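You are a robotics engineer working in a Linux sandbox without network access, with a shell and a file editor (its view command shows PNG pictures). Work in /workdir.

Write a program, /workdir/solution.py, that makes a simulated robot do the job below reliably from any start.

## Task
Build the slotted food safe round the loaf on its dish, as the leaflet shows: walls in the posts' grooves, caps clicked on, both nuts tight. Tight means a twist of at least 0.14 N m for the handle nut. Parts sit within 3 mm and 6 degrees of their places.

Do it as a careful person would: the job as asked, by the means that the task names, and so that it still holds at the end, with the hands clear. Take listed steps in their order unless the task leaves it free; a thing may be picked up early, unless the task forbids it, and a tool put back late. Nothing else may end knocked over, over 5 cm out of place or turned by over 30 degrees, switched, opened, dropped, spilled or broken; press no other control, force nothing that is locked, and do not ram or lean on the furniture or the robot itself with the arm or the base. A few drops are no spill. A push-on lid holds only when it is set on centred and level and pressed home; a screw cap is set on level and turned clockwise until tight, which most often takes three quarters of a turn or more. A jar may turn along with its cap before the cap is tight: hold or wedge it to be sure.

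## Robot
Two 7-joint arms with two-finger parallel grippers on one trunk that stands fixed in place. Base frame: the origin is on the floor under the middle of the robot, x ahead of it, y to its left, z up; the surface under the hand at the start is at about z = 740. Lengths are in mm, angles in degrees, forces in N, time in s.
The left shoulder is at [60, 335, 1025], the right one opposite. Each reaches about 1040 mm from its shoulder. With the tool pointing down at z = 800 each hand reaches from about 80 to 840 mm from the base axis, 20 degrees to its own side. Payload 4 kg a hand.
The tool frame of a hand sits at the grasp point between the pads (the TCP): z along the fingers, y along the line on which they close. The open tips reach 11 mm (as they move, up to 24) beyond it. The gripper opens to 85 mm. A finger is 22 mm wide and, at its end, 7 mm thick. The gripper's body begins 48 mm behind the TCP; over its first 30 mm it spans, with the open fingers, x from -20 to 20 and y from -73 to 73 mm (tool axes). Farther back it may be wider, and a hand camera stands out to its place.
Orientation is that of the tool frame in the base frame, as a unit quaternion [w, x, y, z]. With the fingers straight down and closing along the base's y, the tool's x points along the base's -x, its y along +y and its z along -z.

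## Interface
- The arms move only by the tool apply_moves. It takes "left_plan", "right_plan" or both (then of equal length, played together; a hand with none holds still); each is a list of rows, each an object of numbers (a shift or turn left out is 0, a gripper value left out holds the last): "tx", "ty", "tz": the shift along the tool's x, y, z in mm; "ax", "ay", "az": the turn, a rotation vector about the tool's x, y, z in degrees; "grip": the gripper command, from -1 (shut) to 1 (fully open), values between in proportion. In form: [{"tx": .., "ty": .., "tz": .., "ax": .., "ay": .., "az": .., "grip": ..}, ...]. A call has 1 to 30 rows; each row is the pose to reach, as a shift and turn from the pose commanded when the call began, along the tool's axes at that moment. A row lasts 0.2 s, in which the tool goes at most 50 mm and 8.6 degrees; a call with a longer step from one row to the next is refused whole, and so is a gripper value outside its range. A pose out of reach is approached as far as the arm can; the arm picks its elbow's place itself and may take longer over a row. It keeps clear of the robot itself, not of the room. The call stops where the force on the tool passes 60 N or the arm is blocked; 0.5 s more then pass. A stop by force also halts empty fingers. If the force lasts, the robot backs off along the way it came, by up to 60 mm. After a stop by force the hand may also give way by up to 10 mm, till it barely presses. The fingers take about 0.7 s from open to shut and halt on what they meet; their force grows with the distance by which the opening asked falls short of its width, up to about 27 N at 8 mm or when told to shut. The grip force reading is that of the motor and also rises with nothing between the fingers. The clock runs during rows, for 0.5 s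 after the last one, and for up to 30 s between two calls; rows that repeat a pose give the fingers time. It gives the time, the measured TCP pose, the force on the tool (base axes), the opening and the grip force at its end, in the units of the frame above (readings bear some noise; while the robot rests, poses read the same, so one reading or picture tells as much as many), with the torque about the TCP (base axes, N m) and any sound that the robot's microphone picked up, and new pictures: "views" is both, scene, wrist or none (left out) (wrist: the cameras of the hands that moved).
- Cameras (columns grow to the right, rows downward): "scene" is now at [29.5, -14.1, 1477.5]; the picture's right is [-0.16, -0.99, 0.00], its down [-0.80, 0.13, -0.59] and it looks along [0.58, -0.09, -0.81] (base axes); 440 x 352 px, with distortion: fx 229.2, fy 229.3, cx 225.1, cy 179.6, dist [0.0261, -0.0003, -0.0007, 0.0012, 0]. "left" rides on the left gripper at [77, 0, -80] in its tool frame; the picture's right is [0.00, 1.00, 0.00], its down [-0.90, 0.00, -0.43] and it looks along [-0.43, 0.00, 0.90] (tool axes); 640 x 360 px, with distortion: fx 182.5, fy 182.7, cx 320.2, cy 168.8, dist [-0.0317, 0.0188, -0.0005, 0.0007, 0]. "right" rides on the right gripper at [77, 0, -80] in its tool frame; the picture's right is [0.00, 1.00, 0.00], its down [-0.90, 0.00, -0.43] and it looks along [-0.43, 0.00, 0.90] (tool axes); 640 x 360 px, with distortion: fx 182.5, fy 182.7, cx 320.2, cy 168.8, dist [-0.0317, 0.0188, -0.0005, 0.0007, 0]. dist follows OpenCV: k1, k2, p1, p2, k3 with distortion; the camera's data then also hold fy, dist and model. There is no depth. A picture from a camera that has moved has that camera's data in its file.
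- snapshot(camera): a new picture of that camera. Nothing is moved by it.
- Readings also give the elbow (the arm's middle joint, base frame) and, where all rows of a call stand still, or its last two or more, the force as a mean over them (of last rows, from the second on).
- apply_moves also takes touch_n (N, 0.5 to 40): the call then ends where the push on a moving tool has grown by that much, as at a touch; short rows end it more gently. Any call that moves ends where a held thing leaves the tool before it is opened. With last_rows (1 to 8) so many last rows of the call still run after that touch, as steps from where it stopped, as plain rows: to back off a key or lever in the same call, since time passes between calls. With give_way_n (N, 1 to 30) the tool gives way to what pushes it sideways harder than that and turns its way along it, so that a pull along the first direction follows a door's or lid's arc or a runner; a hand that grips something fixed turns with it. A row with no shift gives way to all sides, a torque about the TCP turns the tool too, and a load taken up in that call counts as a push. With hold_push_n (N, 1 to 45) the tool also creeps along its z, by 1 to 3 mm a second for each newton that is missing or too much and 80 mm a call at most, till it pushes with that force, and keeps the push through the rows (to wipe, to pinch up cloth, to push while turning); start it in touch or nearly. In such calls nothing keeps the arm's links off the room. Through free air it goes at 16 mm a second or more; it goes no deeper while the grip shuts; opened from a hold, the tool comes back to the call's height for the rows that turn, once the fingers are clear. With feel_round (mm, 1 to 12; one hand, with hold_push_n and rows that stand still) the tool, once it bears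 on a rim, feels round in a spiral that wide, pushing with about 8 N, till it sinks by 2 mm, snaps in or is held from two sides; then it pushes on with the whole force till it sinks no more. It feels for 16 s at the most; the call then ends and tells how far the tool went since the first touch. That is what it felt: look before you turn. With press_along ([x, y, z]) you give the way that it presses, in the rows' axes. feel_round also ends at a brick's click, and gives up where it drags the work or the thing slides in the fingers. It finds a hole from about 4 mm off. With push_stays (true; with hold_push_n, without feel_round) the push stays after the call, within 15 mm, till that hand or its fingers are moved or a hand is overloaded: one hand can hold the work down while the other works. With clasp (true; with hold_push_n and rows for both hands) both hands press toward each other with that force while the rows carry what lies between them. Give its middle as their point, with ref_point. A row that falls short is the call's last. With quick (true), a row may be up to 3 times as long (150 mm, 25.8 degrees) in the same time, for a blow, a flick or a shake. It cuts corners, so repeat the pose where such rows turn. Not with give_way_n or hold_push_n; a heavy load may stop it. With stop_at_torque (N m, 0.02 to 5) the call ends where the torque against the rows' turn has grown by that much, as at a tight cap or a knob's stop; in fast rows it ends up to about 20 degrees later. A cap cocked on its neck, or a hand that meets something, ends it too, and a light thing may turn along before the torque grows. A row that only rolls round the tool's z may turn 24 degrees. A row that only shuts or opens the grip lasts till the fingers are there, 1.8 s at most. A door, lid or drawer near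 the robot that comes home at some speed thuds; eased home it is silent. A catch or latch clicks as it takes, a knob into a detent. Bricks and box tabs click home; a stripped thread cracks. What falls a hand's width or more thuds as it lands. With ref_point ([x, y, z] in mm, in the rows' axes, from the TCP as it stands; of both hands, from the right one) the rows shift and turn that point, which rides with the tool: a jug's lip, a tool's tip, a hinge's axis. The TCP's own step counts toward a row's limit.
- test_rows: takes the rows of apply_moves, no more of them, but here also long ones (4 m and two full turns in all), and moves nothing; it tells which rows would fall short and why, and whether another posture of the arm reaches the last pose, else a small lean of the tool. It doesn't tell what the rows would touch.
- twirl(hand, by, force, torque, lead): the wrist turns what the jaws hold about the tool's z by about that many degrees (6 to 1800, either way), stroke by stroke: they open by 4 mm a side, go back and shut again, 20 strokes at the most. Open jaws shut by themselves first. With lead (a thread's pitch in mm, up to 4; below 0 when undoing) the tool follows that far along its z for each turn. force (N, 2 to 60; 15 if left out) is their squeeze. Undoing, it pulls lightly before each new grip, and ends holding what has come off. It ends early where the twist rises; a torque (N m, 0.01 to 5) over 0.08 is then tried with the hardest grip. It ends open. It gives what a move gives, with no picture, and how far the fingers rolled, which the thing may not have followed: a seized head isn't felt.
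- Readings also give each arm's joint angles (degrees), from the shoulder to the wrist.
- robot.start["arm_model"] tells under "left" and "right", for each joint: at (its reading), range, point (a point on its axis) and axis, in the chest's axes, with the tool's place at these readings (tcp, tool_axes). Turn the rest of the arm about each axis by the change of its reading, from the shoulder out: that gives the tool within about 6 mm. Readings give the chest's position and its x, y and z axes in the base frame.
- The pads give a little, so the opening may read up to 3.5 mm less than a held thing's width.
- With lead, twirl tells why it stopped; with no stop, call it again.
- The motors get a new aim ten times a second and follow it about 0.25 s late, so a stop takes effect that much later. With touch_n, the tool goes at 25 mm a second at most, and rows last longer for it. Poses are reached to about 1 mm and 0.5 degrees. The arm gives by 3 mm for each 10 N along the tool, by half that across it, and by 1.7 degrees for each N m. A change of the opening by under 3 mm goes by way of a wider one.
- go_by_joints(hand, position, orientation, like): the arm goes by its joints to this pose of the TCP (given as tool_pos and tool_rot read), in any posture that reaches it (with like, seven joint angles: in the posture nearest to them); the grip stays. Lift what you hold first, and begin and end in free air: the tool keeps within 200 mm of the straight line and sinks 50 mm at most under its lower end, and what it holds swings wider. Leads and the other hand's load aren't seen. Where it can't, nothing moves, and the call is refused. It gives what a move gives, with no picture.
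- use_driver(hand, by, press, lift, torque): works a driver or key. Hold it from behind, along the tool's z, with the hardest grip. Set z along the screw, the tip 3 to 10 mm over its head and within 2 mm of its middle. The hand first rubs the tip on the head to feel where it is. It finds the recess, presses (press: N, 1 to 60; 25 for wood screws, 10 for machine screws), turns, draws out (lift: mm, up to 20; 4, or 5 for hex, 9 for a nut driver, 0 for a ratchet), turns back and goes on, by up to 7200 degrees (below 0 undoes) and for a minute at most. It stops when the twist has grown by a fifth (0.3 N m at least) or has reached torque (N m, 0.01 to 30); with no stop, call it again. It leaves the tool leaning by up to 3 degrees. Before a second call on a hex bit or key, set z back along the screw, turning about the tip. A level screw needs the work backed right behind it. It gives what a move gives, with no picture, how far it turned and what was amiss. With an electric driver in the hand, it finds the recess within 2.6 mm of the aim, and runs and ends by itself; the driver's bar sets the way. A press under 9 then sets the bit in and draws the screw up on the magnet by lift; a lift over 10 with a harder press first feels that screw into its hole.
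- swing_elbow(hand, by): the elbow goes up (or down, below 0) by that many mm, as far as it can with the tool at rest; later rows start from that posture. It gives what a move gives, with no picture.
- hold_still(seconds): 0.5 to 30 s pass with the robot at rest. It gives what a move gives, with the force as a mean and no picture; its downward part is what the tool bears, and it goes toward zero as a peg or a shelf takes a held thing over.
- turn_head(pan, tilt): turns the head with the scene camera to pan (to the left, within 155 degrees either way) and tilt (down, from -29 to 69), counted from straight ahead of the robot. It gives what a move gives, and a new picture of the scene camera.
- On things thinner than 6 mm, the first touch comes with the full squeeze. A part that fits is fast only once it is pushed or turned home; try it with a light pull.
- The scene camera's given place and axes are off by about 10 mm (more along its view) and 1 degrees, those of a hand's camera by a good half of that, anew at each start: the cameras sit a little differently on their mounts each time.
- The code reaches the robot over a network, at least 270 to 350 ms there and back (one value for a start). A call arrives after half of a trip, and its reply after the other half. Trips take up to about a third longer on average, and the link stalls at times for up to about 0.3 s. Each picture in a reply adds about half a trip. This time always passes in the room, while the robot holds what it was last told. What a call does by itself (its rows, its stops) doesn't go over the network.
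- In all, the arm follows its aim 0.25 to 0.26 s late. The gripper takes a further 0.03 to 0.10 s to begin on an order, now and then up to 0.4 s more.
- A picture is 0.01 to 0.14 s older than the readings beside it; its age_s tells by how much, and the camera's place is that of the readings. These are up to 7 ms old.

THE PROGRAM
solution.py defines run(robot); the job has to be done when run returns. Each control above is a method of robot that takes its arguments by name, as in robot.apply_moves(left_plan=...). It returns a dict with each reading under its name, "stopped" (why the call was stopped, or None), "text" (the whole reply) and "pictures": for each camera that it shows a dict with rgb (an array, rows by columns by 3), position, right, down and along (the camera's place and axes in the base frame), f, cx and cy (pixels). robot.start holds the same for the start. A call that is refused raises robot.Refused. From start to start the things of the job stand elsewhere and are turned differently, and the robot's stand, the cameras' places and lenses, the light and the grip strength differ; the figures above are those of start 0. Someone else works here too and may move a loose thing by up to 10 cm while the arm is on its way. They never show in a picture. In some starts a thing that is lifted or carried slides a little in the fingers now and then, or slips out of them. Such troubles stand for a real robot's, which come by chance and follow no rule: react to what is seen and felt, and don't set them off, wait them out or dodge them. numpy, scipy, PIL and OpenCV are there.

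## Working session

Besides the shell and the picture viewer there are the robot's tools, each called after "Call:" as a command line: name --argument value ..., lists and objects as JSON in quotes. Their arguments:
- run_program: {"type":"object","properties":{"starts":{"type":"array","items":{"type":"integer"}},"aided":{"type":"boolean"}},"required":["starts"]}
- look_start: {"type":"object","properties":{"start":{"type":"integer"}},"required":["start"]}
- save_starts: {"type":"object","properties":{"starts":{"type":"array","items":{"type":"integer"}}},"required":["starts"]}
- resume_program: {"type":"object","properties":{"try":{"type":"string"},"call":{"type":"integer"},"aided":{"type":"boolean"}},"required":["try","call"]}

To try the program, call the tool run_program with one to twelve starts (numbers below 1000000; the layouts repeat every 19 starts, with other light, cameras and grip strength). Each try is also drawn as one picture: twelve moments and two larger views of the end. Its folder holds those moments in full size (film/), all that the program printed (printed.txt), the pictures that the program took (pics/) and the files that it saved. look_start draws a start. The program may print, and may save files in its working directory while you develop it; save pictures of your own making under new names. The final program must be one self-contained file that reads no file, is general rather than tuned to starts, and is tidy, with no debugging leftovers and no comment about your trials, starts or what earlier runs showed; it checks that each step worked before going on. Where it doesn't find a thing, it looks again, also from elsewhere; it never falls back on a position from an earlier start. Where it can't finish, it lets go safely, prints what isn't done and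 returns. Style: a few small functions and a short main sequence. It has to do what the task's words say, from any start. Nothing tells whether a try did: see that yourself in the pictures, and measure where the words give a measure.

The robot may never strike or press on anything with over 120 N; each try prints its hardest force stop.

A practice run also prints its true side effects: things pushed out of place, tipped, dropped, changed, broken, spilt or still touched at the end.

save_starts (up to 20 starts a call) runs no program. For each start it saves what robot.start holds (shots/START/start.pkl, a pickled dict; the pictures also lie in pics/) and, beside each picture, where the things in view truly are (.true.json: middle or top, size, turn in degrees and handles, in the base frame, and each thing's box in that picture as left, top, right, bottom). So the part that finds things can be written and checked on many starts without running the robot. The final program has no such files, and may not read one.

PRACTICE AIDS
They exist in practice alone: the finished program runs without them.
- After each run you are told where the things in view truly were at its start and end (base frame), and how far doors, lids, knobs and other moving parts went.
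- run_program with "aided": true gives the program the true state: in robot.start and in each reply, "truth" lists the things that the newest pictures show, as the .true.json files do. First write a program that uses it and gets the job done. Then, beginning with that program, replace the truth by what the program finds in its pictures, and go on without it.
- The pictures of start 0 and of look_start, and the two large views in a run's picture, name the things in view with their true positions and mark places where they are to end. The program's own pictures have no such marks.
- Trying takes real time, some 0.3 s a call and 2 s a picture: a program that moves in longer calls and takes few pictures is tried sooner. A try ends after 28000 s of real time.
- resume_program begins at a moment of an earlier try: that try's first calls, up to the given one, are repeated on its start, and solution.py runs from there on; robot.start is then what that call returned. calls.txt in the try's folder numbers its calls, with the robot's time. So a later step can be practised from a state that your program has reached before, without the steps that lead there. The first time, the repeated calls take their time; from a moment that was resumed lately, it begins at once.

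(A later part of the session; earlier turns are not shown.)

```bash
cd /workdir && cat dev/c_vision.py
```

```text
# ---------------------------------------------------------------- pictures

HAND_CAMERA = pose((77, 0, -80), (0, -25.48, 0)) @ pose(turn=(0, 0, 90))


def ramp(value, low, high):
    return np.clip((value - low) / (high - low), 0, 1).astype(np.float32)


def sample(image, uv):
    uv = np.asarray(uv, np.float32)
    return cv2.remap(image, uv[..., 0], uv[..., 1], cv2.INTER_LINEAR, borderMode=cv2.BORDER_REPLICATE)


class Camera:
    """What has been learnt of a camera: how it sits on its mount, and its colour cast."""

    def __init__(self):
        self.mount = np.eye(4)
        self.cast = np.zeros(2)


class Shot:
    def __init__(self, picture, camera):
        self.camera = camera
        self.rgb = picture['rgb'].astype(np.float32)
        u, _, v = np.linalg.svd(np.array([picture['right'], picture['down'], picture['along']], float).T)
        self.given = pose(picture['position'])
        self.given[:3, :3] = u @ v
        self.focal = np.array([picture['f'], picture.get('fy', picture['f'])])
        self.centre = np.array([picture['cx'], picture['cy']])
        self.dist = np.array(picture.get('dist', np.zeros(5)), float)
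        self.tool = self.given @ inv(HAND_CAMERA)
        self.things = []            # what is known to stand about
        self.colours = {}

    @property
    def place(self):
        return self.given @ self.camera.mount

    def project(self, points, place=None):
        q = carry(inv(self.place if place is None else place), points)
        xy = np.clip(q[..., :2] / np.maximum(q[..., 2:], 1.0), -4, 4)
        x, y = xy[..., 0], xy[..., 1]
        k1, k2, p1, p2, k3 = self.dist
        r = x * x + y * y
        g = 1 + r * (k1 + r * (k2 + r * k3))
        bent = np.stack([x * g + 2 * p1 * x * y + p2 * (r + 2 * x * x), y * g + p1 * (r + 2 * y * y) + 2 * p2 * x * y], -1)
        return bent * self.focal + self.centre

    def inside(self, uv, margin=1):
        return ((uv >= margin) & (uv <= np.array(self.rgb.shape[1::-1]) - 1 - margin)).all(-1)

    @cached_property
    def ratios(self):
        log = np.log(cv2.GaussianBlur(self.rgb, (0, 0), 0.6) + 8)
        return log[..., [0, 2]] - log[..., [1]]

    def likeness(self, colour):
        """How much each pixel is of a colour, from 0 to 1."""
        key = colour, *self.camera.cast
        if key not in self.colours:
            self.colours[key] = self.colour_map(colour)
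        return self.colours[key]

    def colour_map(self, colour):
        red, blue = np.moveaxis(self.ratios - self.camera.cast, -1, 0)
        level = self.rgb.max(-1)
        if colour == 'green':
            return ramp(-red - blue, 0.3, 0.75) * ramp(-red, 0.02, 0.2)
        if colour == 'yellow':
            return ramp(-blue - 2 * red, 0.08, 0.3) * (ramp(-blue, 0.3, 0.5) * 0.6 + ramp(-blue, 0.55, 1.1) * 0.4) * ramp(red, -0.15, 0.0)
        if colour == 'dark':
            return 1 - ramp(level, 40, 150)
        if colour == 'brown':
            return ramp(red + 0.6 * blue, 0.04, 0.1) * ramp(red, 0.15, 0.3)
        if colour == 'wood':
            return ramp(red, 0.05, 0.15) * ramp(-blue, 0.2, 0.32)
        pale = ramp(blue, -0.36, -0.15) * ramp(red, -0.35, -0.2) * ramp(level, 40, 110)
        if colour == 'rim':
            return pale * ramp(cv2.morphologyEx(np.log(self.rgb.min(-1) + 20), cv2.MORPH_TOPHAT, np.ones((7, 7))), 0.05, 0.4)
        return pale * (0.3 + 0.7 * np.maximum(ramp(red + blue, -0.135, -0.075), ramp(level, 225, 245)))

    def shows(self, points, kind, T):
        """Which points of a part are not hidden by other things."""
        others = [thing for thing in self.things if thing.kind is not kind or norm((thing.at - T)[:3, 3]) > 15]
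        return ~np.any([np.zeros(len(points), bool)] + [thing.hides(self.place[:3, 3], carry(T, points)) for thing in others], 0)

    def cover(self, parts):
        """The pixels that these parts hide."""
        mask = np.zeros(self.rgb.shape[:2], np.uint8)
        for part in parts:
            for cloud in [np.vstack(part.kind.pieces)] if part.kind.pieces else []:
                points = carry(part.at, cloud)
                points = points[carry(inv(self.place), points)[:, 2] > 30]
                if len(points) > 2:
                    cv2.fillConvexPoly(mask, cv2.convexHull(self.project(points).round().astype(np.int32)), 1)
        return cv2.dilate(mask, np.ones((5, 5)))


# ---------------------------------------------------------------- fitting outlines

def outline(shot, cloud, T):
    """Points (in the part's frame) along the outline of a convex piece, with their pixels and outward normals."""
    q = carry(inv(shot.place) @ T, cloud)
    if q[:, 2].min() < 10:
        return np.zeros((0, 3)), np.zeros((0, 2)), np.zeros((0, 2))
    plane = q[:, :2] / q[:, 2:] * shot.focal
    hull = cv2.convexHull(plane.astype(np.float32), returnPoints=False).ravel()
    hull = np.r_[hull, hull[0]]
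    run = np.r_[0, np.cumsum(np.linalg.norm(np.diff(plane[hull], axis=0), axis=1) + 1e-9)]
    at = np.linspace(0, run[-1], int(np.clip(run[-1] / 2, 12, 300)), endpoint=False) + 0.01
    side = np.clip(np.searchsorted(run, at) - 1, 0, len(hull) - 2)
    share = ((at - run[side]) / (run[side + 1] - run[side]))[:, None]
    a, b = cloud[hull[side]], cloud[hull[side + 1]]
    points = a + (b - a) * share
    uv = shot.project(carry(T, points))
    along = shot.project(carry(T, points + (b - a) * 0.01)) - uv
    normal = np.c_[along[:, 1], -along[:, 0]] / (np.linalg.norm(along, axis=1, keepdims=True) + 1e-12)
    keep = shot.inside(uv, 3)
    return points[keep], uv[keep], normal[keep]


def find_edges(shot, likeness, uv, normal, reach):
    """How far along each normal the part ends, and whether such an edge is there at all.

    Within a short reach, a sharp edge also counts where the same colour goes on behind it."""
    t = np.arange(-reach - 3, reach + 3.01, 0.5)
    line = uv[:, None] + normal[:, None] * t[:, None]
    like, rgb = sample(likeness, line), sample(shot.rgb, line)
    rgb -= 0.6 * rgb.mean(-1, keepdims=True)    # so that the edge of a shadow counts for less
    inner, outer = (like[:, :-12] + like[:, 2:-10]) / 2, (like[:, 10:-2] + like[:, 12:]) / 2
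    slope = cv2.GaussianBlur(np.linalg.norm(rgb[:, 2:] - rgb[:, :-2], axis=2), (5, 1), 1.0)
    before, here, after = slope[:, 4:-6], slope[:, 5:-5], slope[:, 6:-4]
    step = np.maximum(inner - outer, 0.35 * np.minimum(inner, outer) * (here > 3.5) * (reach <= 3))
    merit = step * np.sqrt(here) * (here >= before) * (here > after) * (1 - 0.3 * (t[6:-6] / reach) ** 2)
    k = (np.arange(len(uv)), merit.argmax(1))
    shift = 0.25 * (before[k] - after[k]) / np.minimum(before[k] - 2 * here[k] + after[k], -1e-6)
    return t[6:-6][k[1]] + shift, (merit[k] > 0) & (step[k] > 0.25)


def match(shot, kind, T, reach):
    """Outline points of a part that meet an edge in the picture, and how many were looked for."""
    eye = (inv(T) @ shot.place)[:3, 3]
    holes = [hole for hole in kind.holes if between(eye - hole[0], UP if hole[0, 2] else -UP) < 65]
    traces = [(*outline(shot, cloud, T), sign) for clouds, sign in ((kind.pieces, 1), (holes, -1)) for cloud in clouds]
    points, uv, normal = map(np.concatenate, zip(*[(points, uv, normal * sign) for points, uv, normal, sign in traces]))
    seen = shot.shows(points, kind, T) | (kind is PADS)
    points, uv, normal = points[seen], uv[seen], normal[seen]
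    offset, good = find_edges(shot, shot.likeness(kind.colour), uv, normal, reach) if seen.any() else (np.zeros(0), seen[seen])
    return points[good], (uv + normal * offset[:, None])[good], normal[good], len(points)


def tamed(miss, scale):
    """Misses as they count in a sum of squares: large ones hardly more than small ones."""
    return np.sign(miss) * scale * np.sqrt(np.log1p((miss / scale) ** 2))


@dataclass
class Fit:
    at: np.ndarray
    met: int                        # outline points that lie on an edge of a picture
    shown: int                      # outline points in view

    @property
    def share(self):
        return self.met / max(self.shown, 1)

    @property
    def score(self):
        return self.met - (self.shown - self.met) / 2


CLOSE, MEDIUM, WIDE = (3, 2, 1.5), (8, 5, 3, 2, 1.5), (24, 16, 8, 5, 3, 2, 1.5, 1.5)


def fit(shots, kind, T, spread, reaches=MEDIUM, frame=None, riders=(), camera=None):
    """The pose near T at which a part's outline best meets the pictures' edges, looked for within these reaches in turn.

    spread tells how far the pose may be off along and about each axis of frame (the part's own, if left out).
    riders are other parts that move with it, each as its kind and its pose in the part's frame.
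    With camera, that camera's mount is fitted too, with the help of the open pads in its pictures."""
    frame = T if frame is None else frame
    views = [(shot, what, at) for shot in shots for what, at in [(kind, np.eye(4)), *riders]]
    pads = [(shot, PADS, shot.tool) for shot in shots if camera]
    scale = np.r_[spread, (10, 10, 10, 1, 1, 1) if camera else np.zeros(6), 0.3]
    free = scale > 0
    mount = camera.mount if camera else None

    def unpack(x):
        full = np.zeros(13)
        full[free] = x * scale[free]
        if camera:
            camera.mount = mount @ pose(full[6:9], full[9:12])
        return frame @ pose(full[:3], full[3:6]) @ inv(frame) @ T, full[12]

    def misses(x):
        part, swell = unpack(x)
        return np.concatenate([((shot.project(carry(at if what is PADS else part @ at, points)) - uv) * normal).sum(1)
                               + swell * (what is not PADS) for shot, what, at, points, uv, normal, _ in matches])

    x = np.zeros(free.sum())
    for reach in reaches:
        part = unpack(x)[0]
        matches = [(shot, what, at, *match(shot, what, at if what is PADS else part @ at, reach))
                   for shot, what, at in views + (pads if reach < 6 else [])]
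        trust = min(1.0, np.sqrt(30 * len(matches) / (len(misses(x)) + 1)))
        x = least_squares(lambda y: np.r_[trust * tamed(misses(y), max(reach / 4, 0.4)), 0.5 * y], x, max_nfev=8).x
    return Fit(unpack(x)[0], int((np.abs(misses(x)) < 0.8).sum()), sum(shown for *_, shown in matches))


def refit(shots, kind, T, spread, reaches=MEDIUM, **options):
    """The fit near T or, where that is clearly better, one from a wider search."""
    near = fit(shots, kind, T, spread, reaches, **options)
    wide = near if near.share > 0.7 else fit(shots, kind, T, 4 * np.array(spread), WIDE[1:], **options)
    return wide if wide.share > near.share + 0.12 and wide.met > 1.2 * near.met else near


def fit_tumbled(shots, kind, T):
    """The best fit of a small round part near T, whichever way up it lies."""
    fits = []
    for tilt in (0, *kind.tumbles):
        for yaw in range(0, 360, 60) if tilt % 180 else [0]:
            frame = flat(kind.middle(fits[0].at if fits else T), yaw)
            start = frame @ pose(turn=(0, tilt, 0)) @ pose(-UP * kind.size[2] / 2)
            free = (0, 12, 20) if tilt % 180 else (0, 0, 0)
            fits.append(fit(shots, kind, start, (6, 6, 6, *free), MEDIUM if fits else WIDE[1:], frame))
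    return max(fits, key=lambda found: found.score * (1 if abs(found.at[2, 2]) > 0.9999 else 0.9))


def quarter_turned(shots, kind, T):
    """Of the four quarter turns of a square part, the one at which its marks lie on dark places."""
    turns, dark = [T @ flat((0, 0, 0), yaw) for yaw in (0, 90, 180, 270)], np.zeros(4)
    for shot in shots:
        pits = cv2.morphologyEx(np.log(shot.rgb[..., 1] + 20), cv2.MORPH_BLACKHAT, np.ones((9, 9)))
        uv = np.array([shot.project(carry(turn, kind.marks)) for turn in turns])
        if shot.inside(uv).all():
            dark += sample(pits, uv).mean(1)
    return turns[dark.argmax()]


def best_views(shots, kind, T, known, count=5):
    """The nearest pictures in which neither the hand nor a known thing hides the part."""
    corners = carry(T, np.vstack(kind.pieces))[None]

    def worth(shot):
        uv, free = shot.project(corners), cv2.blur(shot.rgb.max(-1), (7, 7)) * (1 - shot.cover(known))
        return (shot.inside(uv, 4) & (sample(free, uv) > 50)).mean() ** 2 / norm((shot.place - T)[:3, 3])
    return sorted(shots, key=worth)[-count:]


# ---------------------------------------------------------------- maps of the table

class Chart:
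    """A level grid over the table, onto which pictures are laid."""

    def __init__(self, centre, half, step, level=BOARD):
        self.step, self.level = step, level
        self.xy = np.stack(np.meshgrid(*[c + np.arange(-h, h + step / 2, step) for c, h in zip(centre[:2], half)], indexing='ij'), -1)

    def lay(self, shot, image, z):
        """The picture's values at height z, and where the picture shows that place."""
        uv = shot.project(np.dstack([self.xy, np.full(self.xy.shape[:2], z)]))
        return sample(image, uv), shot.inside(uv)

    def agreed(self, shots, colour, z, known=()):
        """The share of the pictures that show the colour there, of those in which nothing known hides the place."""
        votes = 0
        for shot in shots:
            like = shot.likeness(colour)
            free = 1 - shot.cover(known)
            both, seen = self.lay(shot, np.dstack([like, np.maximum(like, ramp(shot.rgb.max(-1), 50, 80))]) * free[..., None], z)
            votes = votes + both * seen[..., None]
        return votes[..., 0] / (votes[..., 1] + 0.5)

    def stencil(self, patch, yaw, open_back):
        """Weights that give the mean inside a patch less the mean round it."""
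        _, _, length, width, rim = patch
        count = int((np.hypot(length, width) / 2 + 2 * rim) / self.step) + 2
        axis = np.arange(-count, count + 1) * self.step
        local = np.dstack(np.meshgrid(axis, axis, indexing='ij')) @ flat((0, 0, 0), yaw)[:2, :2]
        out = (np.abs(local) - (length / 2, width / 2)).max(-1)
        inner = ramp(-out, -1, 1)
        outer = ramp(out, 1, 3) * (out < rim + 3) * (local[..., 1] < (width / 2 if open_back else np.inf))
        return inner / inner.sum() - outer / outer.sum()

    def search(self, shots, kind, known):
        """The places that look most like the part, best first, as (score, pose)."""
        layers = [self.agreed(shots, colour, self.level + z, known) for colour, z, *_ in kind.patches]
        best, turn = np.zeros(self.xy.shape[:2], np.float32), np.zeros(self.xy.shape[:2])
        for yaw in np.arange(-120, -60, 2) if kind in (LEAFLET, PLANK) else np.arange(0, 180, min(30, 400 / kind.size[0])):
            score = np.min([cv2.filter2D(layer, -1, self.stencil(patch, yaw, kind is LEAFLET))
                            for layer, patch in zip(layers, kind.patches)], 0)
            turn[score > best], best = yaw, np.maximum(best, score)
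        while best.max() > 0.12:
            index = np.unravel_index(best.argmax(), best.shape)
            T = flat((*self.xy[index], self.level), turn[index])
            yield float(best[index]), T
            local = np.abs((self.xy - T[:2, 3]) @ T[:2, :2])
            best[(local < np.multiply(kind.size[:2], 0.9) + 6).all(-1)] = 0


def rough_base(shots):
    return next(Chart((550, 0), (350, 500), 4).search(shots, BASE, []))[1]


def gauge(shots, base):
    """Learns a hand camera's colour cast from the table and its mount from the base. Gives the base's pose."""
    camera = shots[0].camera
    plate, table = Chart(base[:3, 3], (60, 60), 8), Chart(base[:3, 3], (260, 520), 8)
    for chart, z, colour, within in ((plate, BOARD + PLATE, (-0.66, -0.40), 9), (table, TABLE, (-0.08, -0.09), 0.07)):
        laid = [chart.lay(shot, np.dstack([shot.ratios - colour, shot.rgb.max(-1)]), z) for shot in shots]
        casts = np.concatenate([values[seen & (values[..., 2] > 70), :2] for values, seen in laid])
        camera.cast = np.median(casts[np.abs(casts - camera.cast).max(1) < within], 0)
    return fit(shots, BASE, base, BASE.loose, WIDE, camera=camera).at


def detect(shots, kind, count, chart, known):
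    """Fits for up to count parts of a kind, apart from the known ones."""
    start = {LEAFLET: pose((0, -12, -8), (-27, 0, 0)), PLANK: pose((TABLE - BOARD) * UP)}.get(kind, np.eye(4))
    for score, T in itertools.islice(chart.search(shots, kind, known), count):
        views = shots if kind in (LEAFLET, PLANK) else best_views(shots, kind, T, known)
        found = fit(views, kind, T @ start, kind.loose)
        found.at = quarter_turned(views, kind, found.at) if kind.marks else found.at
        yield found
```

```bash
cd /workdir && cat dev/e_arm.py dev/f_cell.py
```

```text
# ---------------------------------------------------------------- the arms

UPPER, FORE, WRIST, FAR, NEAR = 420.8, 314.3, 309.0, 722.0, 265.0


@cache
def hand_points(opening):
    """Points on the skin of the hand, its camera and the wrist, in the tool frame."""
    return np.vstack([block(low, high, 8 if high[2] > -15 else 13) for low, high in hand(opening).boxes]
                     + [block((50, -25, -110), (105, 25, -62), 13)] + [ring(46, -z, corners=12) for z in range(75, 360, 25)])


def line(a, b, step=45.0, twist=0.0):
    """Poses from a to b, one a row. twist is the turn about the upright on the way, which may pass half a turn."""
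    rest = turn_of(inv(flat((0, 0, 0), twist) @ a) @ b)
    rows = int(max(1, np.ceil(norm(b[:3, 3] - a[:3, 3]) / step), np.ceil((abs(twist) + norm(rest)) / 8)))
    poses = [flat((0, 0, 0), twist * f) @ a @ pose(turn=rest * f) for f in np.arange(1, rows + 1) / rows]
    for i, T in enumerate(poses):
        T[:3, 3] = a[:3, 3] + (b - a)[:3, 3] * (i + 1) / rows
    return poses


class Arm:
    def __init__(self, cell, side):
        start = cell.robot.start
        self.cell, self.side, self.sign = cell, side, 1 if side == 'left' else -1
        self.shoulder = np.add(start['chest position'], start['arm_model'][side]['point'][1])
        self.home = pointing_down((330, 600 * self.sign, 1030), 100 * self.sign)
        self.camera, self.bias = Camera(), np.zeros(3)
        self.aim = self.tool        # the pose last commanded, which the tool misses anew with each move
        self.held, self.in_hand, self.width = None, None, 0.0

    def read(self, name):
        return np.array(self.cell.state[f'{self.side}_{name}'], float)

    @property
    def tool(self):
        T = pose(self.read('tool_pos') + self.bias)
        T[:3, :3] = Rotation.from_quat(np.roll(self.read('tool_rot'), -1)).as_matrix()
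        return T

    @property
    def opening(self):
        return float(self.read('opening'))

    @property
    def parked(self):
        return gap(self.tool, self.home) < 30

    def stretch(self, T):
        """From the shoulder to the wrist."""
        return T[..., :3, 3] - WRIST * T[..., :3, 2] - self.shoulder

    def wrist(self, T):
        """With the elbow up: how far the wrist is swivelled and bent, and its roll, which cannot pass 0."""
        v, y, z = self.stretch(T), T[..., :3, 1], T[..., :3, 2]
        span, side = np.linalg.norm(v, axis=-1, keepdims=True), np.cross(UP, v)
        side /= np.linalg.norm(side, axis=-1, keepdims=True)
        dip = np.arccos(np.clip((FORE ** 2 + span ** 2 - UPPER ** 2) / (2 * FORE * span), -1, 1))
        forearm = v * np.cos(dip) + np.cross(side, v) * np.sin(dip)
        axis = np.cross(forearm, z)
        return between(axis, side), between(forearm, z), np.degrees(np.arctan2((np.cross(y, axis) * z).sum(-1), (axis * y).sum(-1))) % 360

    def twist(self, T):
        """The tool's yaw, counted so that it runs without a jump over the range of the last joint."""
        v = self.stretch(T)
        return np.degrees(np.arctan2(v[..., 1], v[..., 0])) + self.wrist(T)[2]

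    def strain(self, T):
        """0 for an easy pose, 1 at the limit of what the arm can do."""
        span, (swivel, bend, roll) = np.linalg.norm(self.stretch(T), axis=-1), self.wrist(T)
        return np.maximum(0, 1 + np.max([(span - FAR) / 70, (NEAR - span) / 50, (swivel - 85) / 30, (bend - 110) / 10, (25 - bend) / 20,
                                         (abs(roll - 180) - 158) / 25], 0))

    def within_reach(self, T):
        """The pose, shifted level toward or away from the shoulder as far as needed."""
        v = self.stretch(T)
        low, high = np.sqrt(np.maximum(np.square([NEAR, FAR]) - v[2] ** 2, 0))
        return moved(T, np.r_[v[:2] * (np.clip(norm(v[:2]), low, high) / norm(v[:2]) - 1), 0])

    def rows(self, steps, opening=None, **options):
        """One call, with its rows given as steps in the tool frame. Tells whether it was stopped."""
        rows = np.array([as_row(T) for T in steps])
        grip = {} if opening is None else {'grip': float(np.clip(opening / 42.6 - 1, -1, 1))}
        plan = [dict(zip(('tx', 'ty', 'tz', 'ax', 'ay', 'az'), row.tolist()), **grip) for row in rows]
        self.cell.state = self.cell.robot.apply_moves(**{f'{self.side}_plan': plan}, **options)
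        self.reckon(rows, 'hold_push_n' in options)
        if self.held and (self.opening < self.width - 2.5 or 'left the tool' in str(self.cell.state['stopped'])):
            part, self.held = self.held, None
            self.cell.lose(part, self.tool[:3, 3])
            raise Trouble(f'the {part.kind.name} slipped out of the fingers')
        return bool(self.cell.state['stopped'])

    def reckon(self, rows, pushed):
        """Works out which pose is commanded after a call."""
        way = np.linspace(np.r_[np.zeros((1, 6)), rows[:-1]], rows, 50).reshape(-1, 6)
        misses = np.linalg.norm(way - as_row(inv(self.aim) @ self.tool), axis=1)
        last = misses.argmin() if self.cell.state['stopped'] and not pushed else -1
        self.aim = self.aim @ pose(way[last, :3], way[last, 3:])
        if pushed:
            self.aim = moved(self.aim, (self.tool - self.aim)[:3, 3])
        elif misses[last] > 9 or 'now the measured one' in str(self.cell.state['stopped']):
            self.aim = self.tool

    def jaws(self, opening):
        self.rows([np.eye(4)], opening)

    def follow(self, poses, opening=None, **options):
        """Goes through poses of the base frame. Tells whether it was stopped."""
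        while poses:
            steps = list(itertools.takewhile(lambda T: norm(turn_of(T)) < 165, inv(self.aim) @ np.array(poses[:30])))
            lead = line(np.eye(4), steps[0], 49)[:-1]
            steps = (lead + steps)[:30]
            poses = poses[len(steps) - len(lead):]
            if self.rows(steps, opening, **options):
                return True
        return False

    def go(self, goal, step=20.0, opening=None, **options):
        """Goes straight to the goal. Tells whether it was stopped."""
        return self.follow(line(self.aim, goal, step), opening, **options)

    def look(self):
        shot = Shot(self.cell.robot.snapshot(camera=self.side)['pictures'][self.side], self.camera)
        shift = 0.2 * (shot.tool - self.tool)[:3, 3]
        self.bias, self.aim = self.bias + shift, moved(self.aim, shift)
        if self.held:
            self.held.at = shot.tool @ self.in_hand
        shot.things = [Part(part.kind, part.at, part.fitted) for part in self.cell.parts] + [Part(hand(round(self.opening)), shot.tool)]
        return shot

    def skin(self, opening):
        """Points on the hand and on what it holds, in the tool frame."""
        points = hand_points(round(opening))
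        return np.r_[points, carry(self.in_hand, self.held.kind.skin)] if self.held else points

    def route(self, goal, opening):
        """Up, across and down to the goal, as low as leaves room all the way across."""
        start, skin, best = self.aim, self.skin(max(opening or 0, self.opening)), None
        twist = self.twist(goal) - self.twist(start)
        ends = min(self.cell.room([T], skin) for T in (start, goal))
        for height in max(start[2, 3], goal[2, 3]) + np.arange(0, 300, 20):
            a, b = (raised(T, height - T[2, 3]) for T in (start, goal))
            a, b = (T if np.allclose(T, end) else self.within_reach(T) for T, end in ((a, start), (b, goal)))
            across = [self.within_reach(T) for T in line(a, b, 15, twist)[:-1]] + [b]
            room = min(self.cell.room([a] + across, skin), self.cell.room(line(start, a, 15) + line(b, goal, 15), skin) + 30 - ends)
            if best is None or room > best[0] + 1:
                best = room, [start, a] + [self.within_reach(T) for T in line(a, b, 40, twist)[:-1]] + [b, b, goal]
            if room >= 25:
                break
        return [T for a, b in zip(best[1], best[1][1:]) for T in line(a, b)]

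    def travel(self, goal, opening=None):
        self.cell.other(self).park()
        if norm(as_row(inv(self.aim) @ goal)) < 4 and abs(self.opening - (opening or self.opening)) < 2:
            return
        if self.follow(self.route(goal, opening) + [goal], opening) or norm((self.tool - goal)[:3, 3]) > 8:
            raise Trouble(f'the {self.side} hand did not get through: {self.cell.state["stopped"]}')

    def lookouts(self, hover, opening):
        """Upright poses at about that place to look down from: the most alike first, then others well apart in their twist."""
        poses = []
        for turn in range(0, 360, 20):
            T = self.within_reach(pointing_down(hover[:3, 3], yaw_of(hover) + turn))
            while self.cell.room([T], hand_points(round(opening))) < 15:
                T = self.within_reach(raised(T, 15))
            poses.append(T)
        aim = 0.9 * self.twist(hover) + 0.1 * self.twist(self.tool)
        chosen = []
        for T in sorted(poses, key=lambda T: abs(self.twist(T) - aim)):
            if self.strain(T) < 1.01 and all(abs(self.twist(T) - self.twist(other)) > 70 for other in chosen):
                chosen.append(T)
        return chosen

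    def look_from(self, T, opening):
        self.travel(T, opening)
        return self.look()

    def park(self):
        if not self.parked:
            self.follow(self.route(self.home, None))

    def by_joints(self, goal, like):
        """Goes to the goal by the joints, in the posture nearest to those angles, if it can."""
        with contextlib.suppress(self.cell.robot.Refused):
            self.cell.state = self.cell.robot.go_by_joints(hand=self.side, position=(goal[:3, 3] - self.bias).tolist(), like=like,
                                                           orientation=np.roll(Rotation.from_matrix(goal[:3, :3]).as_quat(), 1).tolist())
            self.aim = goal

    def settle(self):
        """In free air, before fine work: makes sure that the reckoning has not drifted."""
        if norm(as_row(inv(self.aim) @ self.tool) * (1, 1, 1, 3, 3, 3)) > 1.8:
            self.by_joints(self.aim, self.read('joint angles').tolist())

    def unwind(self):
        """Goes home, into the posture with the elbow up."""
        self.by_joints(self.home, [-45, 15, -10, 95, 0, 70, 120])
        self.park()


# ---------------------------------------------------------------- the work place

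class Cell:
    """The robot and what it knows of the things on the table."""

    def __init__(self, robot):
        self.robot, self.state = robot, robot.start
        self.arms = [Arm(self, 'right'), Arm(self, 'left')]
        self.parts, self.board, self.base = [], None, None
        self.lost = []              # kind and last known place of parts that went missing
        self.spoilt = []            # tool poses at which a grip failed

    def other(self, arm):
        return self.arms[arm is self.arms[0]]

    def loose(self, kind):
        return [part for part in self.parts if part.kind is kind and not part.fitted]

    def fitted(self, kind):
        return [part for part in self.parts if part.kind is kind and part.fitted]

    def near(self, cloud, within, but=()):
        """The distances from the points to the things that may be within so much of them."""
        low, high, held = cloud.min(0), cloud.max(0), [arm.held for arm in self.arms]
        close = [part for part in self.parts if part not in but and part not in held
                 and norm(part.at[:3, 3] - np.clip(part.at[:3, 3], low, high)) < norm(part.kind.size * np.array([0.5, 0.5, 1])) + within]
        return [part.distance(cloud[cloud[:, 2] < part.top + within], within) for part in close]

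    def room(self, poses, points, but=()):
        """The least distance from points riding on these poses to anything that stands about."""
        cloud = np.concatenate([carry(T, points) for T in poses])
        return min([60.0, cloud[:, 2].min() - BOARD] + self.near(cloud, 60, but))

    def settled(self, kind, T):
        """The pose, made level and laid on a surface where it nearly is."""
        axis = np.sign(T[2, 2]) * T[:3, 2]
        T = turned(T, np.degrees(np.cross(axis, UP)), kind.middle(T)) if between(axis, UP) < 2 else T
        poses = [kind.resting(T, level) for level in (TABLE, BOARD, BOARD + ROOF_TOP)]
        return next((rest for rest in poses if abs((rest - T)[2, 3]) < 2.5), T)

    def handiest(self, point):
        return min(self.arms, key=lambda arm: abs(norm((point - arm.shoulder)[:2]) - 450))

    def views(self, arm, centre):
        """Pictures of the arm's half of the table, from high and low and from opposite sides."""
        stops = ((-200, 330, 1130, 30), (-200, 110, 1130, 15), (-80, 20, 1020, 15), (-10, 10, 1010, 100), (100, 130, 1130, 180), (100, 380, 1130, 180))
        poses = [pointing_down((centre[0] + x, centre[1] + y * arm.sign, z), yaw * arm.sign) @ pose(-HAND_CAMERA[:3, 3]) for x, y, z, yaw in stops]
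        return [arm.look_from(arm.within_reach(T), 85) for T in poses]

    def views_over(self, point, height):
        arm = self.handiest(point)
        return [arm.look_from(T, 85) for T in arm.lookouts(pointing_down((*point[:2], height), yaw_of(arm.tool) + 180), 85)[:3]]

    def survey(self):
        rough = rough_base([Shot(picture, Camera()) for picture in self.state['pictures'].values()])
        for arm in self.arms[::-1]:
            arm.unwind()
        self.take_stock(rough, [self.views(arm, rough[:2, 3]) for arm in self.arms])

    def take_stock(self, rough, series):
        shots = sum(series, [])
        bases = [gauge(own, rough) for own in series]
        self.base = quarter_turned(shots, BASE, fit(shots, BASE, bases[0], BASE.loose, (2, 1.5)).at)
        centre = self.base[:2, 3]
        self.parts = [Part(BASE, self.base, True)] + [Part(ROD, self.base @ flat((x, y, 0)), True) for x, y in CORNERS]
        self.board, = [Part(PLANK, found.at) for found in detect(shots, PLANK, 1, Chart(centre, (400, 650), 5), self.parts)]
        self.parts += [Part(LEAFLET, found.at) for found in detect(shots, LEAFLET, 1, Chart(centre + (200, 0), (130, 550), 2), self.parts)]
        for kind, count in KIT.items():
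            self.parts += [Part(kind, self.guess(kind, found.at)) for found in detect(shots, kind, count, self.whole_table(), self.parts)]
        self.parts += [Part(STANDS[part.kind.name], flat(part.at[:3, 3], yaw_of(part.at))) for part in self.parts if part.kind.name in STANDS]

    def whole_table(self):
        return Chart(self.board.at[:2, 3] + (50, 0), (320, 600), 2)

    def guess(self, kind, T):
        """The likely pose of a part that was seen from afar."""
        on_board = self.board.distance(np.array([[*T[:2, 3], BOARD - 5]])) < 0
        return kind.resting(T, BOARD if on_board else TABLE) if T[2, 3] < BOARD + 20 else T

    def lose(self, part, point):
        self.parts.remove(part)
        self.lost.append((part.kind, point))

    def seek(self, kind):
        """Looks for a part that is missing: where it was last, then all over the table."""
        points = [point for what, point in self.lost if what is kind]
        for point in points[-1:] + [None]:
            if point is None:
                shots, charts = [shot for arm in self.arms for shot in self.views(arm, self.base[:2, 3])], [(self.whole_table(), self.parts)]
            else:
                shots, charts = self.views_over(point, max(point[2], BOARD + 170)), [(Chart(point, (200, 200), 2), self.parts)]
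            charts += [(Chart(roof.at[:2, 3], (90, 90), 2, BOARD + ROOF_TOP), self.fitted(CAP) + self.fitted(HANDLE) + self.fitted(NUT))
                       for roof in self.fitted(ROOF)]
            fits = [found for chart, known in charts for found in detect(shots, kind, 3, chart, known)
                    if found.share > 0.3 and sum(gap(found.at, flat(point)) < 12 for point in points) < 2]
            if fits:
                return self.parts.append(Part(kind, self.guess(kind, max(fits, key=lambda found: found.share).at)))
        raise Trouble(f'a {kind.name} is nowhere to be seen')

    def guide(self):
        """The part of the safe that is best seen from above, and the other parts that help to place it."""
        guide = (self.fitted(ROOF) + self.fitted(BASE))[0]
        return guide, [(part.kind, inv(guide.at) @ part.at) for part in self.fitted(POST) + self.fitted(WALL) if guide.kind is BASE]

    def track(self, shots):
        """Follows the safe, which slides easily. Tells whether it is about where it was."""
        guide, riders = self.guide()
        found = refit(shots, guide.kind, guide.at, (1, 1, 0, 0, 0, 0.4), CLOSE, riders=riders)
        if found.shown > 60 and found.share > 0.45:
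            self.shift_safe(found.at @ inv(guide.at))
        return found.shown <= 60 or found.share > 0.45

    def find_safe(self):
        """Looks at the safe from several sides, and searches for it if it has been moved. Gives the pictures."""
        shots = self.views_over(self.base[:3, 3], BOARD + 230)
        if not self.track(shots):
            guide, riders = self.guide()
            for shot in shots:
                shot.things = [thing for thing in shot.things if not thing.fitted]
            starts = [moved(guide.at, (x, y, 0)) for x in range(-90, 91, 30) for y in range(-90, 91, 30)]
            found = max((fit(shots, guide.kind, T, (20, 20, 0, 0, 0, 10), WIDE, riders=riders[:4]) for T in starts), key=lambda found: found.score)
            self.shift_safe(found.at @ inv(guide.at))
        return shots

    def shift_safe(self, shift):
        self.base = shift @ self.base
        for part in self.parts:
            if part.fitted:
                part.at = shift @ part.at
```

```bash
cd /workdir && cat dev/g_plan.py dev/h_steps.py
```

```text
# ---------------------------------------------------------------- choosing hand and grip

@dataclass(eq=False)
class Grip:
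    tool: np.ndarray                # in the part's frame
    width: float
    cost: float

    @property
    def gape(self):
        return self.width + (18 if self.width > 40 else 13)


def grip_set(point, width, depth, leans, turns=(0,), tilts=(0,), aside=(0,)):
    """Grips on a point, with the tips so much past it: leaning about the closing line, round the part, tilted across it."""
    return [Grip(pose(point, (tilt, 0, 0)) @ pointing_down((0, 0, 0), turn, lean) @ pose((x, 0, depth - tip(width))),
                 width, min(abs(lean), 45) / 50 + abs(tilt) / 30 + abs(x) / 4 + 0.3 * (depth < 3))
            for turn, tilt, lean, x in itertools.product(turns, tilts, leans, aside)]


def either_way(*values):
    return [sign * value for value in values for sign in (-1, 1)]


LEANS = [0, *either_way(10, 20, 30), -45]
GRIPS = {DISH: grip_set((0, 39.5, 11), 4, 5, (0, -10, 10), (0, 180)),
         LOAF: grip_set((0, 0, 26), 52, 9, LEANS),
         POST: grip_set((0, 0, 70), 20, 15, LEANS, (0, 90, 180, 270)),
         WALL: grip_set((0, 0, 73), 3, 13, LEANS),
         ROOF: grip_set((0, 0, 11), 14, 4.5, (0, -10, 10)),
         CAP: grip_set((0, 0, 9), 17, 5, (0, *either_way(12, 24))),
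         HANDLE: grip_set((0, 0, 45), 12, 11, LEANS, tilts=(0, *either_way(15, 30))),
         NUT: grip_set((0, 0, 7), 20.5, 4.5, (0,), aside=(0, -3.5, 3.5)) + grip_set((0, 0, 7), 20.5, 2, either_way(12, 24), aside=(0, -3.5, 3.5))}
ODD_GRIPS = {CAP: grip_set((0, 0, 8.5), 17, 2, either_way(12, 24, 35, 45, 58, 75, 122, 135, 150), aside=(0, -3, 3)),
             NUT: grip_set((0, 0, 7.5), 20.5, 2, either_way(35, 45, 58), aside=(0, -3.5, 3.5))}

# where the parts belong in the base's frame (a nut: on the start of its thread), and from how high above they slide in
PLACES = {DISH: [flat((0, 0, PLATE))],
          LOAF: [flat((0, 0, PLATE + 4))],
          POST: [flat((x, y, PLATE), 180 + 90 * i) for i, (x, y) in enumerate(CORNERS)],
          WALL: [flat((0, 0, 0), 90 * i) @ flat((0, PITCH, PLATE)) for i in range(4)],
          ROOF: [flat((0, 0, ROOF_TOP - 4))],
          CAP: [flat((x, y, ROOF_TOP)) for x, y in CORNERS],
          HANDLE: [flat((0, 0, ROOF_TOP))],
          NUT: [flat((x, 0, ROOF_TOP + 11.7)) for x in (-STUD, STUD)]}
ENTRY = {DISH: 4, LOAF: 13, POST: ROD_TOP - PLATE, WALL: 85, ROOF: 13, CAP: 9, HANDLE: 18, NUT: 6.5}


@dataclass
class Move:
    cost: float
    part: Part
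    place: np.ndarray = None        # in the base's frame; none for a stop on the way
    arm: Arm = None
    grip: Grip = None
    start: np.ndarray = None
    goal: np.ndarray = None


class Planner:
    """Weighs moves for the things as they stand now."""

    def __init__(self, cell):
        self.cell, self.known = cell, {}

    def crowding(self, T, grip, part):
        """How tight it is for the hand at a pose and on its way up from there; infinite where it does not fit."""
        key = (T.round(2) + 0).tobytes(), grip.gape, part
            cloud = np.concatenate([carry(raised(T, height), hand_points(round(grip.gape))) for height in (0, 12, 25, 45)]
                                   + [carry(T, hand_points(round(grip.width)))])
            sunk = cloud[cloud[:, 2] < BOARD + 0.7]
            distances = np.array(self.cell.near(cloud, 10, [part]) + [self.cell.board.distance(sunk) - 1.5])
            fits = min(distances.min(), cloud[:, 2].min() - TABLE + 0.3) > 1
            spoilt = sum(norm((T - other)[:3, 3]) + norm(turn_of(inv(T) @ other)) < 25 for other in self.cell.spoilt)
            self.known[key] = 2 * (np.maximum(1 - np.sort(distances)[:3] / 10, 0) ** 2).sum() + 3 * spoilt if fits else np.inf

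    @staticmethod
    def effort(arm, tools, lift):
        """What it costs the arm to be at these poses and so much above them."""
        strain = np.maximum(arm.strain(tools), arm.strain(raised(tools, lift)))
        twist = np.abs(arm.twist(tools) - arm.twist(arm.tool))
        return np.where((strain < 1) & (tools[:, 2, 2] < -0.45), 2 * strain ** 2 + twist / 1500 + 0.15 * arm.parked, np.inf)

    def cheapest(self, poses, efforts, grip, part, limit):
        """Of these poses of a part, the one at which it is best held, with its cost."""
        best = limit, None
        for i in np.argsort(efforts):
            if efforts[i] >= best[0]:
                break
            cost = efforts[i] + self.crowding(poses[i] @ grip.tool, grip, part)
            best = (cost, poses[i]) if cost < best[0] else best
        return best if best[1] is not None else (np.inf, None)

    def best(self, part, grips, goals, lift, place=None):
        """The cheapest move of a part to any of the goals."""
        starts, goals, best = part.at @ part.kind.twins, np.array(goals), Move(np.inf, part, place)
        for grip, arm in itertools.product(sorted(grips, key=lambda grip: grip.cost), self.cell.arms):
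            if grip.cost >= best.cost:
                break
            takes, puts = self.effort(arm, starts @ grip.tool, 45), self.effort(arm, goals @ grip.tool, lift)
            if grip.cost + takes.min() + puts.min() < best.cost:
                take, start = self.cheapest(starts, takes, grip, part, best.cost - grip.cost - puts.min())
                put, goal = self.cheapest(goals, puts, grip, part, best.cost - grip.cost - take if take < np.inf else 0)
                if goal is not None:
                    best = Move(grip.cost + take + put, part, place, arm, grip, start, goal)
        return best

    def fitting(self, part, place):
        return self.best(part, GRIPS[part.kind], self.cell.base @ place @ part.kind.twins, ENTRY[part.kind] + 15, place)

    def spots(self, part):
        """Free places on the board that both arms reach well."""
        radius = norm(part.kind.size[:2]) / 2
        points = carry(self.cell.board.at, [(x, y, 10) for x in range(-400, 401, 20) for y in range(-140, 141, 20)])
        free = np.array([min([90, *(np.array(self.cell.near(point[None], 90 + radius, [part])) - radius)]) for point in points])
        strain = sum(np.min([arm.strain(np.array([pointing_down(point + 40 * UP, yaw) for point in points])) for yaw in (-60, 60)], 0)
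                     + np.abs(np.linalg.norm((points - arm.shoulder)[:, :2], axis=1) - 480) / 300 for arm in self.cell.arms)
        chosen = []
        for i in np.argsort(strain - free / 30):
            if free[i] > 15 and len(chosen) < 6 and all(norm(points[i] - other) > 70 for other in chosen):
                chosen.append(points[i])
        return chosen

    def stopover(self, part, place):
        """A move to a free spot from which the part can go on: upright if it can be, else on its side."""
        kind = part.kind
        spots = [spot for spot in self.spots(part) if self.fitting(Part(kind, flat(spot)), place).cost < 6][:3]
        for tilts in ([0], either_way(18), either_way(90, 108)) if kind.tumbles else ([0],):
            goals = [kind.resting(flat(spot, yaw) @ pose(turn=(0, tilt, 0)), BOARD) for spot in spots for yaw in range(0, 360, 30) for tilt in tilts]
            move = self.best(part, GRIPS[kind] + ODD_GRIPS.get(kind, []), goals, 30) if goals else Move(np.inf, part)
            if move.arm:
                break
        return move

    def way(self, part, place):
        """The next move that brings a part toward a place."""
        move = self.fitting(part, place)
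        return move if move.cost < 4.5 else min(move, self.stopover(part, place), key=lambda way: way.cost + 3 * (way is not move))

    def next_move(self, kind, places):
        """The move of a part to a place of the safe that leaves the other parts a way too."""
        moves = [[self.fitting(part, place) for part in self.cell.loose(kind)] for place in places]
        pairs = zip(*linear_sum_assignment([[min(move.cost, 99) for move in row] for row in moves]))
        return min((moves[i][j] for i, j in pairs), key=lambda move: move.cost)


# ---------------------------------------------------------------- taking and putting

def sight(cell, move):
    """Looks at a part from close by and takes note of how it lies. Gives the pictures."""
    part, kind = move.part, move.part.kind
    arm, opening = move.arm or cell.handiest(part.at[:3, 3]), move.grip.gape if move.arm else 40
    hover = raised(move.start @ move.grip.tool, 45) if move.arm else pointing_down(part.at[:3, 3] + (kind.size[2] + 60) * UP)
    stops = arm.lookouts(hover, opening)
    first = 1 if kind in (POST, WALL) else 2
    stops, shots = stops[:first][::-1] + stops[first:3], []
    for T in stops:
        shots.append(arm.look_from(T, opening))
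        if len(shots) >= min(first, len(stops)):
            spread = np.minimum(kind.loose, (3, 3, 3 if len(shots) > 1 else 0.3, 4, 4, 10))
            found = fit_tumbled(shots, kind, part.at) if kind.tumbles else refit(shots, kind, part.at, spread)
            if found.share > 0.6 or found.share < 0.15:
                break
    if not shots or found.share < 0.42:
        cell.lose(part, part.at[:3, 3])
        raise Trouble(f'the {kind.name} is not where it was seen')
    part.at = cell.settled(kind, found.at)
    return shots


def take(cell, move):
    arm, part, grip = move.arm, move.part, move.grip
    goal = move.start @ grip.tool
    cell.spoilt.append(goal)
    arm.travel(raised(goal, 45), grip.gape)
    arm.settle()
    poses = line(arm.aim, raised(goal, 25), 5)
    arm.follow(poses + line(poses[-1], goal, 5) + [goal], touch_n=6)
    if (arm.tool - goal)[2, 3] > 2.5:
        raise Trouble(f'the fingers met something at the {part.kind.name}')
    arm.jaws(grip.width - 4 if part.kind is LOAF else 0)
    if abs(arm.opening - grip.width + 0.5) > 3:
        raise Trouble(f'the fingers missed the {part.kind.name}')
    cell.spoilt.pop()
    arm.held, arm.width = part, arm.opening
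    arm.in_hand = moved(inv(grip.tool), (inv(arm.tool) @ goal)[:3, 3] * (1, 0, 1))
    arm.go(raised(arm.aim, 40), 14)


def lower(arm, goal, entry=0, touch=6):
    """Lowers the hand toward the goal till it touches. Tells how far above the goal that is."""
    height, heights = (arm.aim - goal)[2, 3], []
    while height > -9:
        height -= 2 if height < 9 or abs(height - entry - 2) < 8 else 5
        heights.append(height)
    arm.follow([raised(goal, height) for height in heights], touch_n=touch)
    return (arm.tool - goal)[2, 3]


TAPS = [(0, 0, 0), (0, 1.3, 0), (0, -1.3, 0), (1.2, 0.6, 0.5), (-1.2, -0.6, 0.5), (1.2, -0.6, -0.5), (-1.2, 0.6, -0.5),
        (0, 2.5, 0), (0, -2.5, 0), (2.3, 0, 0), (-2.3, 0, 0)]


def tap_in(arm, goal, entry):
    """Taps a long part on its way in, a little aside each time, till it enters; pushed, it would swing in the fingers."""
    top, inside = entry + 6, max(entry - (11 if arm.held.kind is WALL else 4), 1.5)
    for x, y, yaw in TAPS:
        aside = goal @ arm.in_hand @ flat((x, y, 0), yaw) @ inv(arm.in_hand)
        over = [raised(T, top - (T - goal)[2, 3]) for T in (arm.aim, aside)]
        arm.follow(over + line(over[1], raised(aside, inside - 2.5), 0.75), touch_n=2.5)
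        height = (arm.tool - goal)[2, 3]
        if height < inside:
            return lower(arm, aside)
        top = height + 2.5
    return height


def feel_in(arm, goal, entry):
    """Lowers a small part, and feels round for the way in where it sticks."""
    height = lower(arm, goal, entry)
    if height > entry / 2 + 0.5:
        arm.rows([np.eye(4)] * 3, hold_push_n=10, feel_round=3, press_along=(-arm.aim[2, :3]).tolist())
        height = lower(arm, moved(goal, (*(arm.aim - goal)[:2, 3], 0)))
    return height


def seat(arm, goal, entry):
    """Brings the held part down into its place. Tells how far it stays above it."""
    kind = arm.held.kind
    height = (lower if kind is LOAF else feel_in if kind in (POST, CAP, NUT) else tap_in)(arm, goal, entry)
    if 2.5 < height < min(entry - 6, entry * 0.8):
        height = lower(arm, moved(goal, (*(arm.aim - goal)[:2, 3], 0)), touch=12)
    return height - 1.5 * (kind is CAP)


def release(arm, at, opening):
    arm.held.at, arm.held = at, None
    arm.follow([arm.aim] + line(arm.aim, raised(arm.aim, 45), 15), opening)


def set_down(move, at):
    """Sets the held part down by touch alone, into its stand if it has one."""
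    arm, stand = move.arm, STANDS.get(move.part.kind.name)
    goal, entry = at @ inv(arm.in_hand), stand.size[2] if stand else 10
    arm.travel(raised(goal, entry + 20))
    arm.settle()
    arm.go(raised(goal, entry + 10), 5, touch_n=3)
    height = (seat if stand else lower)(arm, goal, entry)
    release(arm, raised(at, max(height - 1, 0)), move.grip.gape)


def aim(cell, arm, place, height):
    """Looks at the held part and at the safe, and stops so high over the place. Gives the tool's pose for the part to sit there."""
    arm.settle()
    shot, kind = arm.look(), arm.held.kind
    found = refit([shot], kind, arm.held.at, (2, 0, 3 if kind is WALL else 1.5, 3 if kind is HANDLE else 0, 3, 0), frame=shot.tool)
    if found.share > 0.45:
        arm.in_hand = inv(shot.tool) @ found.at
    if not cell.track([shot]):
        raise Trouble('the safe is not where it was seen')
    goal = cell.base @ place @ inv(arm.in_hand)
    if arm.follow(line(arm.aim, raised(goal, height + 4), 5) + [raised(goal, height)] * 2, touch_n=3):
        arm.go(raised(arm.aim, 8))
    return goal


def click(arm):
    """Presses a cap on, harder and harder. Tells whether it clicked."""
    for push in (14, 20, 28):
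        arm.go(raised(arm.aim, -12), 2, touch_n=push - max(arm.read('force')[2], 0) * 0.5)
        if 'snap' in str(arm.cell.state.get('heard')):
            return True
    return False


def inspect(cell, part, shots, sure):
    """Checks that a part sits in its place, with more pictures in case of doubt. sure: it was felt to go home."""
    kind = part.kind
    for last in (False, True):
        cell.track(shots)
        found = fit(shots, kind, part.at, (0.5, 0.5, 2, 0.3, 0.3, 3), CLOSE)
        high = not sure and (found.at - part.at)[2, 3] > (1 if kind is CAP else 2)
        if kind is LOAF or found.share > (0.25 if sure else 0.4) and not high:
            return
        if not last:
            shots = cell.find_safe()
    if high:
        part.at, part.fitted = found.at, False
    else:
        cell.lose(part, part.at[:3, 3])
    raise Trouble(f'the {kind.name} is not in its place')


def put(cell, move):
    """Fits the held part to the safe and lets go of it."""
    arm, part, kind = move.arm, move.part, move.part.kind
    place, entry = inv(cell.base) @ move.goal, ENTRY[kind]
    arm.travel(raised(move.goal @ inv(arm.in_hand), max(entry, ROD_TOP - place[2, 3]) + 17))
    if kind in (DISH, LOAF):
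        aim(cell, arm, place, entry + 17)
    for _ in range(4):
        goal = aim(cell, arm, place, entry + 7)
        height = seat(arm, goal, entry)
        if height < min(entry / 2, 7):
            break
        arm.go(raised(arm.aim, entry + 17 - height), 10)
    else:
        raise Trouble(f'the {kind.name} does not go in')
    sure = click(arm) if kind is CAP else height < 2.5
    part.fitted = True
    release(arm, cell.base @ place, move.grip.gape)
    inspect(cell, part, [arm.look()], sure)


def vacant(cell, kind):
    return [place for place in PLACES[kind] if not any(gap(part.at, cell.base @ place) < 10 for part in cell.fitted(kind))]


def bring(cell, kind):
    """Fits one more part of this kind, or brings it to where it is better taken."""
    if not cell.loose(kind):
        cell.seek(kind)
    move = Planner(cell).next_move(kind, vacant(cell, kind))
    sight(cell, move)
    move = Planner(cell).way(move.part, move.place)
    if not move.arm:
        raise Trouble(f'no hand gets at the {kind.name}')
    take(cell, move)
    try:
        set_down(move, move.goal) if move.place is None else put(cell, move)
    finally:
        if move.arm.held:
            set_down(move, move.start)


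# ---------------------------------------------------------------- setting right and tightening

def centre(cell, part):
    """Shifts the loaf till it lies in the middle."""
    place, = PLACES[part.kind]
    for last in (False, False, True):
        cell.track(sight(cell, Planner(cell).fitting(part, place)))
        off, askew = gap(part.at, cell.base), abs(wrap(yaw_of(inv(cell.base) @ part.at), 180))
        if off < (2.5 if last else 1.6) and askew < 4:
            return
        move = Planner(cell).fitting(part, place)
        if last or not move.arm:
            raise Trouble(f'the {part.kind.name} lies {off:.1f} mm off the middle')
        take(cell, move)
        set_down(move, move.goal)


def best_hold(cell, tools, swing=0):
    """The arm and the pose, of these, at which it works with the least strain."""
    return min(itertools.product(cell.arms, tools),
               key=lambda pair: pair[0].strain(pair[1] @ np.array(rolls(-swing, swing))).max() + 0.3 * pair[0].parked)


def rolls(*angles):
    return [pose(turn=(0, 0, angle)) for angle in angles]


def square(cell, post):
    """Turns a post back that the walls have twisted, by pressing the side of the fingers on one of its outer faces."""
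    faces = [flat((0, 0, 0), turn) @ pointing_down((-25, 0, 70 + tip(6)), 180) for turn in (0, 90)]
    arm, tool = best_hold(cell, [post.at @ face for face in faces])
    face = inv(post.at) @ tool
    for last in (False, False, True):
        shot = arm.look_from(raised(post.at @ face, 38), 6)
        cell.track([shot])
        found = fit([shot], POST, post.at, (0.7, 0.7, 0.3, 0, 0, 6), CLOSE)
        askew = abs(wrap(yaw_of(found.at) - yaw_of(post.at)))
        if askew < (4.5 if last else 2.5):
            return
        if last:
            raise Trouble(f'a post stays twisted by {askew:.0f} degrees')
        tool = moved(post.at, (*(found.at - post.at)[:2, 3], 0)) @ face
        arm.settle()
        if not arm.go(tool, 5, touch_n=5):
            arm.follow([tool @ pose((x, 0, 0)) for x in (1.5, 3, 4, 5, 5.7, 5.7)], touch_n=4)
        arm.follow([tool] + line(tool, raised(tool, 38), 15))


SWING, TIGHT = 42, 0.2


def tighten(cell, nut):
    """Turns a nut down stroke by stroke, and then tight while the hand presses the safe onto the board."""
    holds = [cell.base @ pointing_down((*(inv(cell.base) @ nut.at)[:2, 3], ROOF_TOP + 8.5 + tip(20)), yaw) for yaw in (0, 180)]
    arm, tool = best_hold(cell, holds, SWING)
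    shot = arm.look_from(raised(tool, 45), 30)
    cell.track([shot])
    found = fit([shot], NUT, nut.at, (1, 1, 0.3, 0, 0, 0), CLOSE)
    tool = pointing_down((*found.at[:2, 3], tool[2, 3]), yaw_of(tool) + 180)
    arm.settle()
    if arm.follow(line(arm.aim, tool, 5) + [tool], touch_n=6):
        raise Trouble('the fingers met something at the nut')
    snug = False
    for stroke in range(45):
        back = -SWING - turn_of(inv(tool) @ arm.aim)[2]
        arm.rows(rolls(0, *np.linspace(0, back, 5)[1:]), 30)
        if stroke < 14 and not snug:
            snug = arm.rows(rolls(*np.linspace(0, 2 * SWING, 5)), 17, stop_at_torque=0.1)
            continue
        arm.jaws(0)
        tight = arm.rows([pose((0, 0, 3.5)) @ T for T in rolls(*np.linspace(0, 2 * SWING, 15))], stop_at_torque=TIGHT)
        twist = arm.read('wrist_torque')[2]
        arm.rows([np.eye(4), pose((0, 0, -3.5))], 30)
        if tight and twist > 0.15:
            return arm.go(raised(arm.aim, 45), 15)
    raise Trouble('a nut does not get tight')


# ---------------------------------------------------------------- the job

def let_go(cell):
    """Empties the hands and lifts them clear."""
    for arm in cell.arms:
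        if arm.held:
            lower(arm, raised(arm.aim, BOARD - arm.aim[2, 3]))
            release(arm, arm.tool @ arm.in_hand, arm.opening + 13)
        elif not arm.parked:
            arm.follow([arm.aim] + line(arm.aim, raised(arm.aim, 50), 15), min(max(arm.opening + 6, 20), 85))


def persist(cell, step, *what):
    """Does a step, and after trouble makes sure of the safe and tries again."""
    for last in [False] * 4 + [True]:
        try:
            return step(cell, *what)
        except Trouble as trouble:
            print(f'Trouble: {trouble}')
            let_go(cell)
            if last:
                raise
            cell.find_safe()


def build(cell, kind):
    """Fits all parts of a kind."""
    for _ in range(4 * KIT[kind]):
        if vacant(cell, kind):
            persist(cell, bring, kind)
    if vacant(cell, kind):
        raise Trouble(f'a {kind.name} is still missing')


def finish(cell, kind):
    """The work that follows the fitting of a kind."""
    step, parts = {LOAF: (centre, LOAF), WALL: (square, POST), NUT: (tighten, NUT)}.get(kind, (None, None))
    for part in cell.fitted(parts):
        persist(cell, step, part)


def run(robot):
    cell, todo = Cell(robot), list(PLACES)
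    try:
        cell.survey()
        while todo:
            build(cell, todo[0])
            finish(cell, todo[0])
            todo.pop(0)
    except Trouble as trouble:
        print(f'Not done: {", ".join(kind.name for kind in todo)} ({trouble})')
    for arm in cell.arms:
        arm.park()
```

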